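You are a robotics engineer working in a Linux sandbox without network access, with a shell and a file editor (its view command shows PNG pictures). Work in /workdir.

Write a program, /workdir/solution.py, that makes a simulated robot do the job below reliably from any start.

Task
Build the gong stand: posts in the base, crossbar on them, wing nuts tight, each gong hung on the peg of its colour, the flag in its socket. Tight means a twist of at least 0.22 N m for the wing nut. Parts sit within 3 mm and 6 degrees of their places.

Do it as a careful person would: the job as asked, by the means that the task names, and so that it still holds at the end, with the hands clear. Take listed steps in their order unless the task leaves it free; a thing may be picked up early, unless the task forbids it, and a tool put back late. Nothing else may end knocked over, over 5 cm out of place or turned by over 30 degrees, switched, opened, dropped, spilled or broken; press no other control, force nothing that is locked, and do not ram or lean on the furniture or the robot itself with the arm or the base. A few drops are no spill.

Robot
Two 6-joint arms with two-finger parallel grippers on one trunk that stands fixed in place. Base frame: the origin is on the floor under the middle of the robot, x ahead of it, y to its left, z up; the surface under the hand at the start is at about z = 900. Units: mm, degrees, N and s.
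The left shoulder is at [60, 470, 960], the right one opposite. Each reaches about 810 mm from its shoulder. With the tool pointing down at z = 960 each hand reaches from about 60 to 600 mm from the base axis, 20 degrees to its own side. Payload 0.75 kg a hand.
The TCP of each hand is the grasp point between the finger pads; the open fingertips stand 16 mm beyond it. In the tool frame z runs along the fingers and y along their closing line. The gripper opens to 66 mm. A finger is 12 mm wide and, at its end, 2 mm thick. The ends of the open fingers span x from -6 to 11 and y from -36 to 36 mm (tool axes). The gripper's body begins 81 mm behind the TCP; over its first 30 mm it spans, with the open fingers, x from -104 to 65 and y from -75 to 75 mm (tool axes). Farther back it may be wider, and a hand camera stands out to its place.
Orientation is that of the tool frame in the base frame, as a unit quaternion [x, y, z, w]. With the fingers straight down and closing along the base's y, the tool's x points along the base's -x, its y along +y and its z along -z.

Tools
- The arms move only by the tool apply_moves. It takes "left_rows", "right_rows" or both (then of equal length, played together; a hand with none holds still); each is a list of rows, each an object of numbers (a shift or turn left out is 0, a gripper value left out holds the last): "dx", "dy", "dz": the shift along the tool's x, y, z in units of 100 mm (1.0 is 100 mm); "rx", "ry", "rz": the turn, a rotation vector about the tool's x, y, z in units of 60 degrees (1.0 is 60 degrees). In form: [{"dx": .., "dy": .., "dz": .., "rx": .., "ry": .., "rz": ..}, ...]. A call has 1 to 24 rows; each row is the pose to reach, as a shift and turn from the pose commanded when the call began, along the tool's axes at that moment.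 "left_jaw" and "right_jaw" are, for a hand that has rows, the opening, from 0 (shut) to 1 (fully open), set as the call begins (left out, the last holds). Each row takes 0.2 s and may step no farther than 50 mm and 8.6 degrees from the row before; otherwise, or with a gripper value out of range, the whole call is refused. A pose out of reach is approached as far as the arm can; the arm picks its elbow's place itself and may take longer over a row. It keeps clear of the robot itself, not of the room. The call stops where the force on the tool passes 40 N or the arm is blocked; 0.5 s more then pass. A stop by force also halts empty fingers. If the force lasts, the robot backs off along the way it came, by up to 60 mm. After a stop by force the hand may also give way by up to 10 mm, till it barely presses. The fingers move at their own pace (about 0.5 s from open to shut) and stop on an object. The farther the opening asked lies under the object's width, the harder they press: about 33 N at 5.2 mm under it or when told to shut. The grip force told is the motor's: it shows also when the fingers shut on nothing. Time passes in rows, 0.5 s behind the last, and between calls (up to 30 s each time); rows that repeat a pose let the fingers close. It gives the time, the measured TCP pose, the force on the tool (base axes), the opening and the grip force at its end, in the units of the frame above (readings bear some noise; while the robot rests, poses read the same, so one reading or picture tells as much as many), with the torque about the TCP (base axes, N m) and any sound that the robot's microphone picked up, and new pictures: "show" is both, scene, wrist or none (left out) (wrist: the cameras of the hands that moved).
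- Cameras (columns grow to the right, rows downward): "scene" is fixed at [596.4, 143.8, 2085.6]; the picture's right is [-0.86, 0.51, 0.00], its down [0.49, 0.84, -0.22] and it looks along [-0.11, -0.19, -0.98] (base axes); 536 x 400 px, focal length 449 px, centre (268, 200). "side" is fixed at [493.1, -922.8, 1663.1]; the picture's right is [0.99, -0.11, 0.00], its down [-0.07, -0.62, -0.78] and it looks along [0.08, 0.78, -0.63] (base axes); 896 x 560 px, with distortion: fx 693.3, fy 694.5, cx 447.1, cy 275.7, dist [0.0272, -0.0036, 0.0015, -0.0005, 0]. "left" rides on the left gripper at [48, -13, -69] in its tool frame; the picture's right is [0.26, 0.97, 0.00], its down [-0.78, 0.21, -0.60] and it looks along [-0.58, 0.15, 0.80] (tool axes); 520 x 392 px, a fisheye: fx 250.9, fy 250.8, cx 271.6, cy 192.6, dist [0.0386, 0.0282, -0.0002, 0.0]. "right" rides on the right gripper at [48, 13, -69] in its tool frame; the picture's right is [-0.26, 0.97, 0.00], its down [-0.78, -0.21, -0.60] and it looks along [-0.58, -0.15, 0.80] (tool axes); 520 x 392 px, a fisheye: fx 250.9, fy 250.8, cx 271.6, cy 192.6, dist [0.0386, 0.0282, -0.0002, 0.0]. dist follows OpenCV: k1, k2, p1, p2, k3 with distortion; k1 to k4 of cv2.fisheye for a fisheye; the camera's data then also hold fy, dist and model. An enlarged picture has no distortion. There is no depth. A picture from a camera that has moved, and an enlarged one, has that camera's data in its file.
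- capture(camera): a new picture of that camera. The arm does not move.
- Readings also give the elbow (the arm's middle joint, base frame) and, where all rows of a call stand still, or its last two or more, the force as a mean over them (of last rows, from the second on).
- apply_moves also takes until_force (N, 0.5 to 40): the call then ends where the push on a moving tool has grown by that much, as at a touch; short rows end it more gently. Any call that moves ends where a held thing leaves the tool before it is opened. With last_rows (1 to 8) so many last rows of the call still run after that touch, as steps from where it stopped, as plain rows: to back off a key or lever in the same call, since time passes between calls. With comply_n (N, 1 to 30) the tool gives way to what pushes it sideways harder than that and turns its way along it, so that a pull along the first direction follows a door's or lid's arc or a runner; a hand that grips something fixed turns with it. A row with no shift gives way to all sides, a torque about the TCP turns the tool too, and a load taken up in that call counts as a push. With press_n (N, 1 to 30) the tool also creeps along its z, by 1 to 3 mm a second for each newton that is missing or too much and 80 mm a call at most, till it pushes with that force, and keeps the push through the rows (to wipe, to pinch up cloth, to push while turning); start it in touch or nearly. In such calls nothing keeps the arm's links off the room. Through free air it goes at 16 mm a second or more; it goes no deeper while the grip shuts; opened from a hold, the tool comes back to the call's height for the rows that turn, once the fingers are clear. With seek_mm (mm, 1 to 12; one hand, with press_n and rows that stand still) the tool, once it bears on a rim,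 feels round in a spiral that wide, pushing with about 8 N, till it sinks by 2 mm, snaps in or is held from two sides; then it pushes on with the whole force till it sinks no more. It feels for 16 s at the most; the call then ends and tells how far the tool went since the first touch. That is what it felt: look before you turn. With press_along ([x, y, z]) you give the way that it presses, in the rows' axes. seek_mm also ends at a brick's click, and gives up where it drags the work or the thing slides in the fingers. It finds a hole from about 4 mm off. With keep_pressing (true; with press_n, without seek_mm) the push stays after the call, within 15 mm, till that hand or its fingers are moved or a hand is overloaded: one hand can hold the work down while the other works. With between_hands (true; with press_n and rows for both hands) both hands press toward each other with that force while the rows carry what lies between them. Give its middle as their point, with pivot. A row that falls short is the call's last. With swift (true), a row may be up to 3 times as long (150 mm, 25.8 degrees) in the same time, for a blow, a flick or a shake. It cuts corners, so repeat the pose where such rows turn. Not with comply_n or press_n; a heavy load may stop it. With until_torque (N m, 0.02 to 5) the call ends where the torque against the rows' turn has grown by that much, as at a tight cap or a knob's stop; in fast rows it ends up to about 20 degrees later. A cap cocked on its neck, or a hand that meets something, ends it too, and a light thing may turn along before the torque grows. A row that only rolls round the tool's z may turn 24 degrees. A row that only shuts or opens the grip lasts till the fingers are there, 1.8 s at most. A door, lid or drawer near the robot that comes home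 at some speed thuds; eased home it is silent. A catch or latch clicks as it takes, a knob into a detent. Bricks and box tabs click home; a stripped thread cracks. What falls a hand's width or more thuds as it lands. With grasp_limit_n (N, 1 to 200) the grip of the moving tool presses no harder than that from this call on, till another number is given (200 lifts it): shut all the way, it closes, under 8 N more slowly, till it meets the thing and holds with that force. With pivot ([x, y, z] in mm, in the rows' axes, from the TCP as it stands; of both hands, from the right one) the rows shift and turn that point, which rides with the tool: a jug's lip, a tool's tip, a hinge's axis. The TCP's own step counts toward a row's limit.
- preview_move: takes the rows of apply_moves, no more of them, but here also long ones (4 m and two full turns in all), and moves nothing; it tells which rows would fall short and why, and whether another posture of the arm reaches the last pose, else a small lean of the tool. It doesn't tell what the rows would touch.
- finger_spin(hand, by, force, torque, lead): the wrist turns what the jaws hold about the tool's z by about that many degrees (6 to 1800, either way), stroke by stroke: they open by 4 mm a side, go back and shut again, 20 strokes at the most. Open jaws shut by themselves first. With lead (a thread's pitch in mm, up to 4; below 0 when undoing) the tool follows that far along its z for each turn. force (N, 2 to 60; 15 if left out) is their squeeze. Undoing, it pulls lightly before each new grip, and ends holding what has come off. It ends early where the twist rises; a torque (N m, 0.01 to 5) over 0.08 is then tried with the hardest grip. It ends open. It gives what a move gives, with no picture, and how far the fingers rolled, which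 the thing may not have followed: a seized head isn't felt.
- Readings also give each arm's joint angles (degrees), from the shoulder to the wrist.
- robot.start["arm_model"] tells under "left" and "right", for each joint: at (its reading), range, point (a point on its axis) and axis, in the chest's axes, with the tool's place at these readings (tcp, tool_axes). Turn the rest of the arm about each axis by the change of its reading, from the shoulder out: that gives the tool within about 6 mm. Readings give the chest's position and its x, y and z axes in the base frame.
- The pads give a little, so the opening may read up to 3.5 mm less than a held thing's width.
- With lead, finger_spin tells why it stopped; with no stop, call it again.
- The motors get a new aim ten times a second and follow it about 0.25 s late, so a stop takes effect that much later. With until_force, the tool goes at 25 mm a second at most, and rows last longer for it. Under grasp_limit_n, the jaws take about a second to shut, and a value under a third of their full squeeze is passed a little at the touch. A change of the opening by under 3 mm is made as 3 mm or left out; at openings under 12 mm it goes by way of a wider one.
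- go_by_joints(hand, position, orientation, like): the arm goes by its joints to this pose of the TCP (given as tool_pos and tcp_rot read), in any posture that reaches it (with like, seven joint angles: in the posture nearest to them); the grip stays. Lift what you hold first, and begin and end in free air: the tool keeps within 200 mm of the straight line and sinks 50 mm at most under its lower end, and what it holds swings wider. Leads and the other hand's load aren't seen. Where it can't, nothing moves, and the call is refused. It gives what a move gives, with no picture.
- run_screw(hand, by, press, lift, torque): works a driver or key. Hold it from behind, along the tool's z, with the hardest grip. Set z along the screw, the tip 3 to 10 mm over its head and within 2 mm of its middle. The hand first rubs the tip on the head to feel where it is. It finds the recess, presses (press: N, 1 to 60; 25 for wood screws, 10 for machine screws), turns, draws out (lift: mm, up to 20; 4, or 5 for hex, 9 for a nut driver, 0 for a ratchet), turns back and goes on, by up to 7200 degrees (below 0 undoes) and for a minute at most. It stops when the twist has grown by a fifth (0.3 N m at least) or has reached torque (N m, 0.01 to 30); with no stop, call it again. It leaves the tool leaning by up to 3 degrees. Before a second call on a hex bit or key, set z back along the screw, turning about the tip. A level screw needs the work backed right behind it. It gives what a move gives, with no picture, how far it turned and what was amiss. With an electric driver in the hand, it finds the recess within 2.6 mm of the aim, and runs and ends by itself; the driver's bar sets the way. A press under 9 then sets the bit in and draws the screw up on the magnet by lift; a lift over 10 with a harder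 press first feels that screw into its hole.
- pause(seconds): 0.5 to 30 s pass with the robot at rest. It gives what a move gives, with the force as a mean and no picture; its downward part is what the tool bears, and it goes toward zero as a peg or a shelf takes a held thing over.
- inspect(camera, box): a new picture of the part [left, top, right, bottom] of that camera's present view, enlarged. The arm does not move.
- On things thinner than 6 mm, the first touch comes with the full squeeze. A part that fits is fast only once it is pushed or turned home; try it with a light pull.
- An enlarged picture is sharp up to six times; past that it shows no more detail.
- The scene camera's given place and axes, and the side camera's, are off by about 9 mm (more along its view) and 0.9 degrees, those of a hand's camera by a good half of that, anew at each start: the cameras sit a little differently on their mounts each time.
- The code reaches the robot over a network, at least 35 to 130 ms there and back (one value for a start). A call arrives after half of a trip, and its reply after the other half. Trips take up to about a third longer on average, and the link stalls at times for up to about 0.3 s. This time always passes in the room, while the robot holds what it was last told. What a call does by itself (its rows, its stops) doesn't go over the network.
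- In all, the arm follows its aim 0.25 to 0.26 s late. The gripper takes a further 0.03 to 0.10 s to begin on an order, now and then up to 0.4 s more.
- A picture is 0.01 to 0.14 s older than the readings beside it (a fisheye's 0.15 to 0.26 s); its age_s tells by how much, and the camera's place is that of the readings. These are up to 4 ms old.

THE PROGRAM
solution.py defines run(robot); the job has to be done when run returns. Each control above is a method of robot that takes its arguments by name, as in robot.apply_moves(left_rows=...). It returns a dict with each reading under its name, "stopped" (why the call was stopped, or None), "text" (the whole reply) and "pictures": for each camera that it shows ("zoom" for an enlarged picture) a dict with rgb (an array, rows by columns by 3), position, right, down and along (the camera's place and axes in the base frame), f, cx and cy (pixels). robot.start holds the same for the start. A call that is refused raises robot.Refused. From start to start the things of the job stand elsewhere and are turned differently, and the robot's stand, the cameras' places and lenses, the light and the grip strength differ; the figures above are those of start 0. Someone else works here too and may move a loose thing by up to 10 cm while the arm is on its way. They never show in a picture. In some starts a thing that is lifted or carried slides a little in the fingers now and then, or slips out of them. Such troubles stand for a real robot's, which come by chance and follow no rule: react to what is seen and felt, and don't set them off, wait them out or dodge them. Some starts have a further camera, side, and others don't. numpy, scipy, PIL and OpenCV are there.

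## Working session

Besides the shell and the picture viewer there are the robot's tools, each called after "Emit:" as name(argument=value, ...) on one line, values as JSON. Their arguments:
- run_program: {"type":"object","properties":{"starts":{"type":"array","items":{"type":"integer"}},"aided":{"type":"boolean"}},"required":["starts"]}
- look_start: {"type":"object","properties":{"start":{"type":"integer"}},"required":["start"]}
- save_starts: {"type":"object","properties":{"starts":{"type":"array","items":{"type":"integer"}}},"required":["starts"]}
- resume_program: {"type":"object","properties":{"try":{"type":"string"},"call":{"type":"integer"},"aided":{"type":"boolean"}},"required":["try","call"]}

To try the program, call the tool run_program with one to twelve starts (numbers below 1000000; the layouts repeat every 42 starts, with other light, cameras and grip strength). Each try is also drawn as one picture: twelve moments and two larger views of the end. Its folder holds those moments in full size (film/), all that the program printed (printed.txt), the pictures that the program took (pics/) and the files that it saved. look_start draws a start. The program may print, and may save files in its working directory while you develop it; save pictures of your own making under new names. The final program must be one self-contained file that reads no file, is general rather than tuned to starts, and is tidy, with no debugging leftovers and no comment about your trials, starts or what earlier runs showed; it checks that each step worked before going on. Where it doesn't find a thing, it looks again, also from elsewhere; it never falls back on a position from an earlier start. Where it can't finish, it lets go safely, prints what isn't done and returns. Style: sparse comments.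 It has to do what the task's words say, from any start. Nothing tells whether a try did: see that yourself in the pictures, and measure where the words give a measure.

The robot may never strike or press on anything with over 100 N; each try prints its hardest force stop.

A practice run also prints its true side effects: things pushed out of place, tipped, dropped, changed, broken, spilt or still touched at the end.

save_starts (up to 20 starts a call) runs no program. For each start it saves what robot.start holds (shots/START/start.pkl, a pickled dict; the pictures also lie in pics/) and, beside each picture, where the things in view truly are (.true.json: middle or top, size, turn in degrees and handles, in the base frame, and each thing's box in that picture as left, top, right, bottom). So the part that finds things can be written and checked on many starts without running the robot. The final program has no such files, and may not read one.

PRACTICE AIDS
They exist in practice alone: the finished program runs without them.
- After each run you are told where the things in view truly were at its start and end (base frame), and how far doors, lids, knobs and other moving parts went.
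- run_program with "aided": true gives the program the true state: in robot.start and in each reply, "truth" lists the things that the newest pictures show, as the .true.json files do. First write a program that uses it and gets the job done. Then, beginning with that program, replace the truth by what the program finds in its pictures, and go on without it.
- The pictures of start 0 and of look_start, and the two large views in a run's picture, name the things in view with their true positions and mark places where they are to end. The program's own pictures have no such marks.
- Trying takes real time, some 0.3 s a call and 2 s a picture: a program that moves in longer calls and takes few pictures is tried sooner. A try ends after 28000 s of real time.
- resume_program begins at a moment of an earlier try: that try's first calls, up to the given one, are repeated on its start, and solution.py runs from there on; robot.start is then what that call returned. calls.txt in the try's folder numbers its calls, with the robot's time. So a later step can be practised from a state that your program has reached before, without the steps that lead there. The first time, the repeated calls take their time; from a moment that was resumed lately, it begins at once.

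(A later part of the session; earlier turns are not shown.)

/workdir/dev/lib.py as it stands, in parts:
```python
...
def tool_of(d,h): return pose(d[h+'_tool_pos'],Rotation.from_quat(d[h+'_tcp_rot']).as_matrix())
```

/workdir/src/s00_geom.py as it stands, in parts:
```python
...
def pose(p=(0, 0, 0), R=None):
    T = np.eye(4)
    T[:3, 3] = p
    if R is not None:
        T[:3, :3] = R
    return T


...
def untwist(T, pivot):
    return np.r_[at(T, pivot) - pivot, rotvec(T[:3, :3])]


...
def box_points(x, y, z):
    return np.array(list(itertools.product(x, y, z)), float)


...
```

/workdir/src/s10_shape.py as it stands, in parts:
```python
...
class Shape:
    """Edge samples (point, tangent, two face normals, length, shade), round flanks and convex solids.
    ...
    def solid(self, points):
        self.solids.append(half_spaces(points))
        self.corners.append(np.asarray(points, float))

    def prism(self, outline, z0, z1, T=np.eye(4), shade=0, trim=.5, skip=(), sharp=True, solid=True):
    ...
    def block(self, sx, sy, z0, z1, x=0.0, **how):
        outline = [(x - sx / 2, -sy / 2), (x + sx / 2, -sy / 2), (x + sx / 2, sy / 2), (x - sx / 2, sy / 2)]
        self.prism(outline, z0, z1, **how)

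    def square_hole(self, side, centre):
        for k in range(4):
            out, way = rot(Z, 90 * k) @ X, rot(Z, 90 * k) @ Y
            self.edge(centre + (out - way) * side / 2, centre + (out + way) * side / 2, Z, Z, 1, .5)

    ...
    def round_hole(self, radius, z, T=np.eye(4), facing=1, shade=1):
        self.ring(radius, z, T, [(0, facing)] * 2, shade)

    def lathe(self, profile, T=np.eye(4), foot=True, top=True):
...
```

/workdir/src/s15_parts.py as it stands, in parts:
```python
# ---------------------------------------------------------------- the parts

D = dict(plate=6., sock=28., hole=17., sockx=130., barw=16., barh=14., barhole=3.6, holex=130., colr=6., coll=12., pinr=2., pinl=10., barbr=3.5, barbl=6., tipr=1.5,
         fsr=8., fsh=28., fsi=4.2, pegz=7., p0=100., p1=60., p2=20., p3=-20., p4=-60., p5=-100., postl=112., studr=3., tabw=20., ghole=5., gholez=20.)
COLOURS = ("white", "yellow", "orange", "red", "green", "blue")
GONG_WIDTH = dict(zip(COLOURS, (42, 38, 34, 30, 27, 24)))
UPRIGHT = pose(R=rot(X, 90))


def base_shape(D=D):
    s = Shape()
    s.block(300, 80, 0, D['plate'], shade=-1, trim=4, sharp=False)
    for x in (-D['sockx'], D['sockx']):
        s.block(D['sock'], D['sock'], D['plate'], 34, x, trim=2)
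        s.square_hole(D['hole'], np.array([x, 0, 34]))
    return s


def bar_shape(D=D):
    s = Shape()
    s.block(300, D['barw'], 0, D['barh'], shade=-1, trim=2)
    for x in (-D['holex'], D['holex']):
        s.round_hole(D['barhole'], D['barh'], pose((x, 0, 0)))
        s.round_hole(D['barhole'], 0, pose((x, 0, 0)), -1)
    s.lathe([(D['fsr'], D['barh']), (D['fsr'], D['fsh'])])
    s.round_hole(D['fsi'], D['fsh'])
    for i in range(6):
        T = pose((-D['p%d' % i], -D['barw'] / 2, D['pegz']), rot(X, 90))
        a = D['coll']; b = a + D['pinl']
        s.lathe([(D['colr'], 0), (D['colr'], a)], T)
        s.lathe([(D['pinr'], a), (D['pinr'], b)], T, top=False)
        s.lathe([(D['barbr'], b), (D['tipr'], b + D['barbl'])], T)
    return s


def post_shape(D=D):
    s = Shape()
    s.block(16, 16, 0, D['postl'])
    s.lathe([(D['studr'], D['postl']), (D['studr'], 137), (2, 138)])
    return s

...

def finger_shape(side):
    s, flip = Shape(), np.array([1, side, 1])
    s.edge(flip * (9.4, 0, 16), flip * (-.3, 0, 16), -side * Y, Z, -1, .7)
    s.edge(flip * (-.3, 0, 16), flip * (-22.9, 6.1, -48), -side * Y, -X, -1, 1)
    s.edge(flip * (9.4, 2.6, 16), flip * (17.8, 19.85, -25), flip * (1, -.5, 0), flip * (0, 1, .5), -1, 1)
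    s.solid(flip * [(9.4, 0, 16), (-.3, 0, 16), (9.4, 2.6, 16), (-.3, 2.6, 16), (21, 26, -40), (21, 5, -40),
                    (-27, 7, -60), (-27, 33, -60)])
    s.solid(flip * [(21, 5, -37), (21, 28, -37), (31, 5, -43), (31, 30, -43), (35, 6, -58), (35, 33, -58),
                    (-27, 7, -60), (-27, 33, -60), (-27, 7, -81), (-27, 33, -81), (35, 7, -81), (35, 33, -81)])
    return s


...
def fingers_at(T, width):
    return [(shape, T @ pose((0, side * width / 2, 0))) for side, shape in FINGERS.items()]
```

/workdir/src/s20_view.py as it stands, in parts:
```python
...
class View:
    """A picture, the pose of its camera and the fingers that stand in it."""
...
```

View /workdir/pics/a.png

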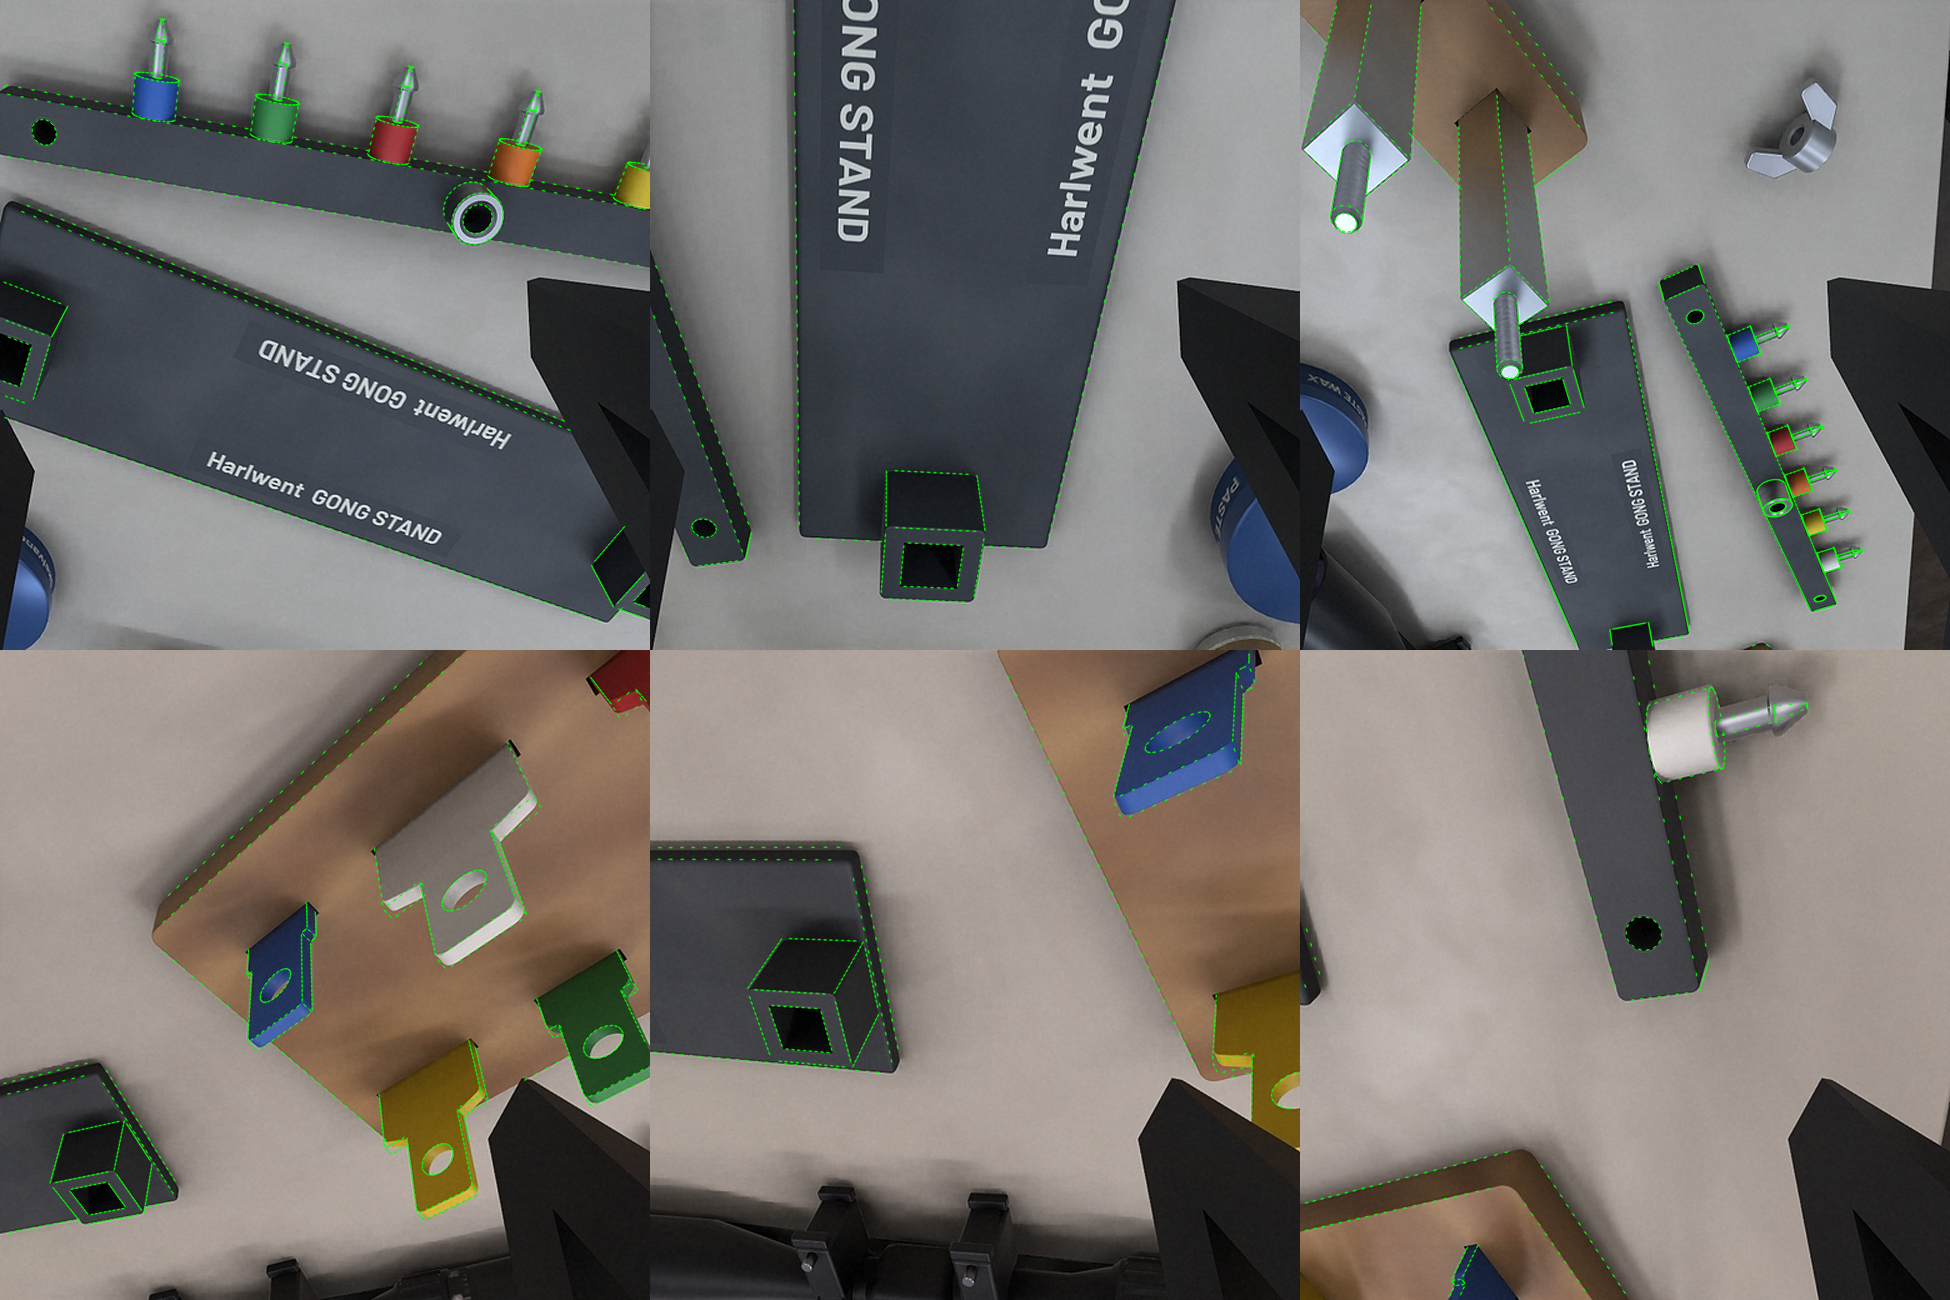

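```bash
cd /workdir/dev; python3 - <<'EOF'
s=open('/workdir/src/s15_parts.py').read()
i=s.index('def finger_shape')
s='''# ---------------------------------------------------------------- the parts

COLOURS = ("white", "yellow", "orange", "red", "green", "blue")
GONG_WIDTH = dict(zip(COLOURS, (42, 38, 34, 30, 27, 24)))
PEG_X = dict(zip(COLOURS, (-102, -55, -12, 28, 66, 103)))
SPAN = 135
UPRIGHT = pose(R=rot(X, 90))


def base_shape():
    s = Shape()
    s.block(299.4, 79.6, 0, 7.4, shade=-1, trim=4, sharp=False)
    for x in (-SPAN, SPAN):
        s.block(27.4, 27.4, 7.4, 33.8, x, trim=2)
        s.square_hole(16.7, np.array([x, 0, 34]))
    return s


def bar_shape():
    s = Shape()
    s.block(299.6, 17.8, 0, 13.7, shade=-1, trim=2)
    for x in (-SPAN, SPAN):
        s.round_hole(3.6, 14, pose((x, 0, 0)))
        s.round_hole(3.6, 0, pose((x, 0, 0)), -1)
    s.lathe([(7.9, 14), (7.9, 27.3)])
    s.round_hole(4.4, 27.3)
    for x in PEG_X.values():
        T = pose((x, -9, 7), rot(X, 90))
        s.lathe([(6.5, 0), (6.5, 11)], T)
        s.lathe([(2.5, 11), (2.5, 20.5)], T, foot=False, top=False)
        s.lathe([(4, 21), (1.5, 26)], T)
    return s


def post_shape():
    s = Shape()
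    s.block(16, 16, 0, 112)
    s.lathe([(3, 112), (3, 137), (2, 138)])
    return s


def gong_shape(colour):
    s, w = Shape(), GONG_WIDTH[colour] / 2
    top = 2 * w + 33
    s.prism([(-w, 0), (w, 0), (w, 2 * w), (9.9, 2 * w), (9.9, top), (-9.9, top), (-9.9, 2 * w), (-w, 2 * w)],
            -2, 2, UPRIGHT, trim=1.5, sharp=False, solid=False)
    s.solid(box_points((-w, w), (-2, 2), (0, 2 * w)))
    s.solid(box_points((-10, 10), (-2, 2), (0, top)))
    for face in (-1, 1):
        s.round_hole(5.75, 2 * face, pose((0, 0, top - 17), rot(X, 90)), face, 0)
    return s


def holder_shape(sx, sy, sz):
    s = Shape()
    s.block(sx, sy, 0, sz, trim=6, sharp=False)
    return s


'''+s[i:]
open('/workdir/src/s15_parts.py','w').write(s)
EOF
cat > a10.py <<'EOF'
from bundle import *
out,M=pickle.load(open('cal0.pkl','rb')); _,poses=pickle.load(open('dims0.pkl','rb'))
sh=[base_shape(),bar_shape(),holder_shape(180,130,16),holder_shape(150,45,24)]+[gong_shape(c) for c in COLOURS]+[post_shape()]*2
placed=list(zip(sh,poses))
for o in out:
    v=View(o['p'],o['T'])
    if o['cam'] in M: v.screens=fingers_at(v.T@inv(M[o['cam']]),66)
    for it in range(2):
        f=Fit([v],placed,[2,2,2,.5,.5,.5] if it==0 else [5,5,5,1,1,1],v.T[:3,3],search=it==0); v.T=inv(f.move)@v.T
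    o['T']=v.T; o['q']=f.quality; o['info']=f.info
pickle.dump((out,M,poses),open('cal1.pkl','wb'))
prev=None
for o in out:
    h=o['cam']
    if h not in M: print(h,untwist(o['T']@inv(View(o['p']).told),o['T'][:3,3]),round(o['q'],2)); continue
    if o['box'] is not None: print('   zoom-vs-full',untwist(o['T']@inv(prev['T']),o['T'][:3,3]),round(o['q'],2)) if h=='right' else 0; continue
    Tr=tool_of(o['d'],h); Tt=o['T']@inv(M[h]); prev=o
    if h=='right': print(h,o['d']['tag'],np.array(o['d'][h+'_joint angles'])[[0,1,3,4,5,6]].round(0),untwist(Tt@inv(Tr),Tr[:3,3]),round(o['q'],2))
EOF
time python3 a10.py
```

```text
scene [-2.27  0.65  8.36 -0.18 -0.38 -0.09] 0.85
scene [-5.09  0.91  9.82 -0.18 -0.52 -0.07] 0.86
scene [-2.77  2.69 14.36 -0.25 -0.44 -0.04] 0.8
scene [-2.16 -1.89 14.04  0.   -0.43 -0.15] 0.8
side [-1.63  3.25  4.73  0.37 -0.15  0.42] 0.79
side [-1.59  3.4   4.2   0.39 -0.14  0.42] 0.79
side [-0.61  0.5   6.25  0.39 -0.18  0.48] 0.82
side [-1.68  2.45  6.04  0.36 -0.13  0.38] 0.76
right calp [ 30.   1.  74.   1. 110.  -2.] [-1.09  2.54  0.63  0.44 -1.3  -3.87] 0.77
right calb [ 30.   1.  73.   1. 110.  -2.] [-1.48  2.48  0.74  0.39 -1.3  -3.85] 0.81
right calp [  45.   13.   55.   -5.  100. -165.] [-2.8   1.6   1.05  1.39 -0.51 -3.57] 0.79
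right calp [ 45.  20.  55.   1. 109.   9.] [-2.26  5.17 -0.17  0.28 -1.47 -3.8 ] 0.84
   zoom-vs-full [-0.25 -0.48 -0.32  0.01 -0.06  0.03] 0.81
right calp [ 57.  -2.  99. -19.  65.  47.] [-2.78  4.23  1.65  2.33 -0.43 -3.14] 0.85
right calb [ 58.  -2.  99. -19.  65.  47.] [-2.47  4.29  1.83  2.37 -0.49 -3.09] 0.85
right calp [ 54.   7.  78. -14.  86.  64.] [-3.12  4.47  0.46  1.67 -1.41 -3.4 ] 0.9
right calp [ 51.  26.  49.   3. 108.  34.] [-1.79  3.78 -0.51  0.57 -1.17 -3.78] 0.84
   zoom-vs-full [-0.2  -0.22 -0.15  0.04 -0.02  0.01] 0.79
right calp [  29.   19.   50.   -0.  114. -110.] [-1.84  2.49  0.67  0.44 -1.05 -3.64] 0.79
right calb [  29.   18.   51.   -0.  114. -110.] [-1.91  2.18  1.12  0.4  -1.14 -3.6 ] 0.78
right calp [ 40.   2.  81.  10.  88. -34.] [-2.11  4.01  2.01  0.69 -0.19 -3.81] 0.82
right calp [ 26.   1.  73.   4. 105. -78.] [-1.8   2.33  2.11  0.44 -0.76 -3.86] 0.79
   zoom-vs-full [ 0.36  1.92  1.07 -0.36  0.07 -0.03] 0.79
right calp [ 40.  26.  45.  -0. 111. -37.] [-1.16  3.91  0.3   0.71 -1.02 -3.67] 0.79
right calb [ 40.  26.  44.  -0. 111. -36.] [-1.34  3.97  0.41  0.67 -1.01 -3.68] 0.79
right calp [ 44.  25.  61.   2.  98. 138.] [-1.69  1.24  0.43  0.53 -1.02 -3.76] 0.82
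right calp [45.  6. 85.  3. 81.  3.] [-1.91  4.51  0.96  0.83 -0.75 -3.84] 0.85
   zoom-vs-full [ 0.6  -0.73  0.41  0.02  0.16  0.05] 0.75
right calp [ 53.  12.  78. -12.  77.  50.] [-2.01  3.96  0.92  1.86 -0.94 -3.36] 0.87
right calb [ 53.  12.  77. -12.  77.  50.] [-1.81  3.83  1.26  1.95 -0.79 -3.35] 0.87
right calp [49. -2. 92. -7. 71.  8.] [-2.65  4.43  2.43  1.86 -0.49 -3.51] 0.86
right calp [ 42.  38.  38.  -0. 105. 114.] [-0.85  1.44  0.4   0.63 -1.11 -3.75] 0.84
   zoom-vs-full [ 1.03  0.76 -0.5  -0.11  0.23 -0.11] 0.86
right calp [ 42.  23.  62.  -0.  98. 151.] [-1.23  1.6   0.33  0.46 -0.83 -3.71] 0.86
right calp [ 41.  24.  47.   1. 110. 117.] [-1.38  2.5   0.55  0.3  -1.04 -3.81] 0.74
right calp [52. -3. 89. -9. 74. 16.] [-2.76  4.44  2.33  1.96 -0.34 -3.35] 0.86
   zoom-vs-full [ 1.21 -2.74  0.35  0.36  0.2   0.35] 0.78
right calp [ 54.  22.  62.  -4.  89. 125.] [-2.94  2.1  -0.41  1.18 -1.09 -3.67] 0.82
right calb [ 55.  23.  62.  -4.  88. 125.] [-2.95  2.2  -0.72  1.13 -1.11 -3.6 ] 0.83
right calp [ 54.   8.  75. -19.  87. -30.] [-3.25  5.    1.07  2.09 -1.09 -3.15] 0.82
right calp [49. 21. 62. -7. 88. 50.] [-2.17  2.9   0.48  1.49 -1.21 -3.45] 0.86
   zoom-vs-full [-0.23 13.21 -0.67 -0.07 -0.3  -0.04] 0.9
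right calp [ 62.   2.  78. -22.  91. -96.] [-6.78  4.4  -1.3   2.24 -1.26 -3.04] 0.83
right calb [ 63.   2.  77. -22.  92. -97.] [-6.47  4.26 -1.66  2.23 -1.36 -2.98] 0.83
right calp [52. 16. 60. -1. 98. 72.] [-2.38  3.03 -0.23  1.05 -0.98 -3.64] 0.88
right calp [ 36.   7.  69.   2. 100. -78.] [-1.74  3.42  1.29  0.87 -0.61 -3.62] 0.77
   zoom-vs-full [-0.79  1.62  1.57 -0.39 -0.07 -0.13] 0.78
right calp [ 61.   6.  79. -10.  87.  54.] [-2.43  4.11  0.65  1.69 -0.86 -3.49] 0.85
right calb [ 61.   6.  79. -10.  87.  54.] [-2.66  4.18  0.66  1.63 -0.73 -3.5 ] 0.84
right calp [ 33.  25.  44.  -2. 114. -44.] [-0.66  3.4   0.68  0.56 -1.12 -3.63] 0.8
right calp [  6.   0.  78.  14. 101. -82.] [-0.64 -0.07  1.82  0.36 -0.23 -3.92] 0.81
   zoom-vs-full [ 0.29  0.31 -0.71 -0.01  0.02 -0.  ] 0.79
right calp [ 35.   8.  66.  -5. 112. -67.] [-2.02  3.14  0.81  0.53 -1.51 -3.62] 0.78
right calb [ 35.   8.  66.  -5. 112. -67.] [-2.33  3.23  1.04  0.51 -1.44 -3.67] 0.78
right calp [ 30.  12.  63.   0. 108.  27.] [-0.89  3.2   1.34  0.01 -1.28 -3.83] 0.78
right calp [ 32.   8.  71.  -6.  92. 122.] [-0.63  0.71  2.28  1.25 -1.07 -3.65] 0.8
   zoom-vs-full [-0.26 -0.39 -0.01  0.1  -0.06 -0.06] 0.76
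right calp [ 31.  10.  64.  -1. 107.  68.] [-0.37  0.49  1.34  0.63 -1.22 -3.66] 0.79
right calb [ 30.  11.  64.  -1. 108.  68.] [-0.56  0.71  1.13  0.61 -1.4  -3.66] 0.8
right calp [ 28.   0.  73.   3. 113.  38.] [-0.55  1.41  0.72  0.1  -1.3  -3.79] 0.84
right calp [  32.   14.   55.   -0.  113. -112.] [-1.61  3.75  1.65  0.23 -0.88 -3.67] 0.76
   zoom-vs-full [ 2.63  0.19 -1.48  0.01  0.5  -0.04] 0.78
right calp [53.  6. 72. -4. 94. 45.] [-2.13  4.15  0.99  1.37 -0.8  -3.66] 0.86
right calp [ 43.  23.  56.  -5.  97. 135.] [-1.85  1.09  1.16  1.03 -1.06 -3.67] 0.84
right calp [34. 11. 69. 19. 87. 51.] [-0.91  2.16  1.42  0.6   0.16 -3.75] 0.79
   zoom-vs-full [-1.71  1.37 -0.76 -0.22 -0.28 -0.14] 0.81
real	1m16.881s
user	1m30.626s
sys	0m1.319s
```

```bash
cd /workdir; ls -la src dev; wc -l src/*.py dev/*.py
```

```text
dev:
total 164088
drwxr-xr-x 2 agent agent     4096 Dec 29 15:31 .
drwxr-xr-x 8 agent agent     4096 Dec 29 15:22 ..
-rw-r--r-- 1 agent agent      673 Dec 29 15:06 a1.py
-rw-r--r-- 1 agent agent     1101 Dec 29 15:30 a10.py
-rw-r--r-- 1 agent agent      584 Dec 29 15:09 a2.py
-rw-r--r-- 1 agent agent      470 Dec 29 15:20 a3.py
-rw-r--r-- 1 agent agent      890 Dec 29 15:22 a4.py
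-rw-r--r-- 1 agent agent      943 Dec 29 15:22 a5.py
-rw-r--r-- 1 agent agent      597 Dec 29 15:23 a6.py
-rw-r--r-- 1 agent agent     1533 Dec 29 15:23 a7.py
-rw-r--r-- 1 agent agent     1635 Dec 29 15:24 a8.py
-rw-r--r-- 1 agent agent     2008 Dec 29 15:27 a9.py
-rw-r--r-- 1 agent agent     2093 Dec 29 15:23 bundle.py
-rw-r--r-- 1 agent agent 83943636 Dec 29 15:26 cal0.pkl
-rw-r--r-- 1 agent agent 83985644 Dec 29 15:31 cal1.pkl
-rw-r--r-- 1 agent agent     2837 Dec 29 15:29 dims0.pkl
-rw-r--r-- 1 agent agent     1226 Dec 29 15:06 kin.py
-rw-r--r-- 1 agent agent     1208 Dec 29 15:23 lib.py
-rw-r--r-- 1 agent agent      533 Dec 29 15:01 mont.py
-rw-r--r-- 1 agent agent      869 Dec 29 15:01 p2.py
-rw-r--r-- 1 agent agent      701 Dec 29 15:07 p3.py
-rw-r--r-- 1 agent agent     3098 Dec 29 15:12 p4.py
-rw-r--r-- 1 agent agent     2094 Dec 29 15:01 probe_lib.py
-rw-r--r-- 1 agent agent      999 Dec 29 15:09 u.py

src:
total 36
drwxr-xr-x 2 agent agent 4096 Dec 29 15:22 .
drwxr-xr-x 8 agent agent 4096 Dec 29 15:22 ..
-rw-r--r-- 1 agent agent 2063 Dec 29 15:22 s00_geom.py
-rw-r--r-- 1 agent agent 5001 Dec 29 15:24 s10_shape.py
-rw-r--r-- 1 agent agent 2681 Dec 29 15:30 s15_parts.py
-rw-r--r-- 1 agent agent 9871 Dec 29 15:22 s20_view.py
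   99 src/s00_geom.py
  100 src/s10_shape.py
   78 src/s15_parts.py
  175 src/s20_view.py
   11 dev/a1.py
   18 dev/a10.py
   13 dev/a2.py
    8 dev/a3.py
   17 dev/a4.py
   15 dev/a5.py
   11 dev/a6.py
   28 dev/a7.py
   28 dev/a8.py
   33 dev/a9.py
   38 dev/bundle.py
   27 dev/kin.py
   21 dev/lib.py
   13 dev/mont.py
   19 dev/p2.py
   14 dev/p3.py
   53 dev/p4.py
   39 dev/probe_lib.py
   19 dev/u.py
  877 total
```

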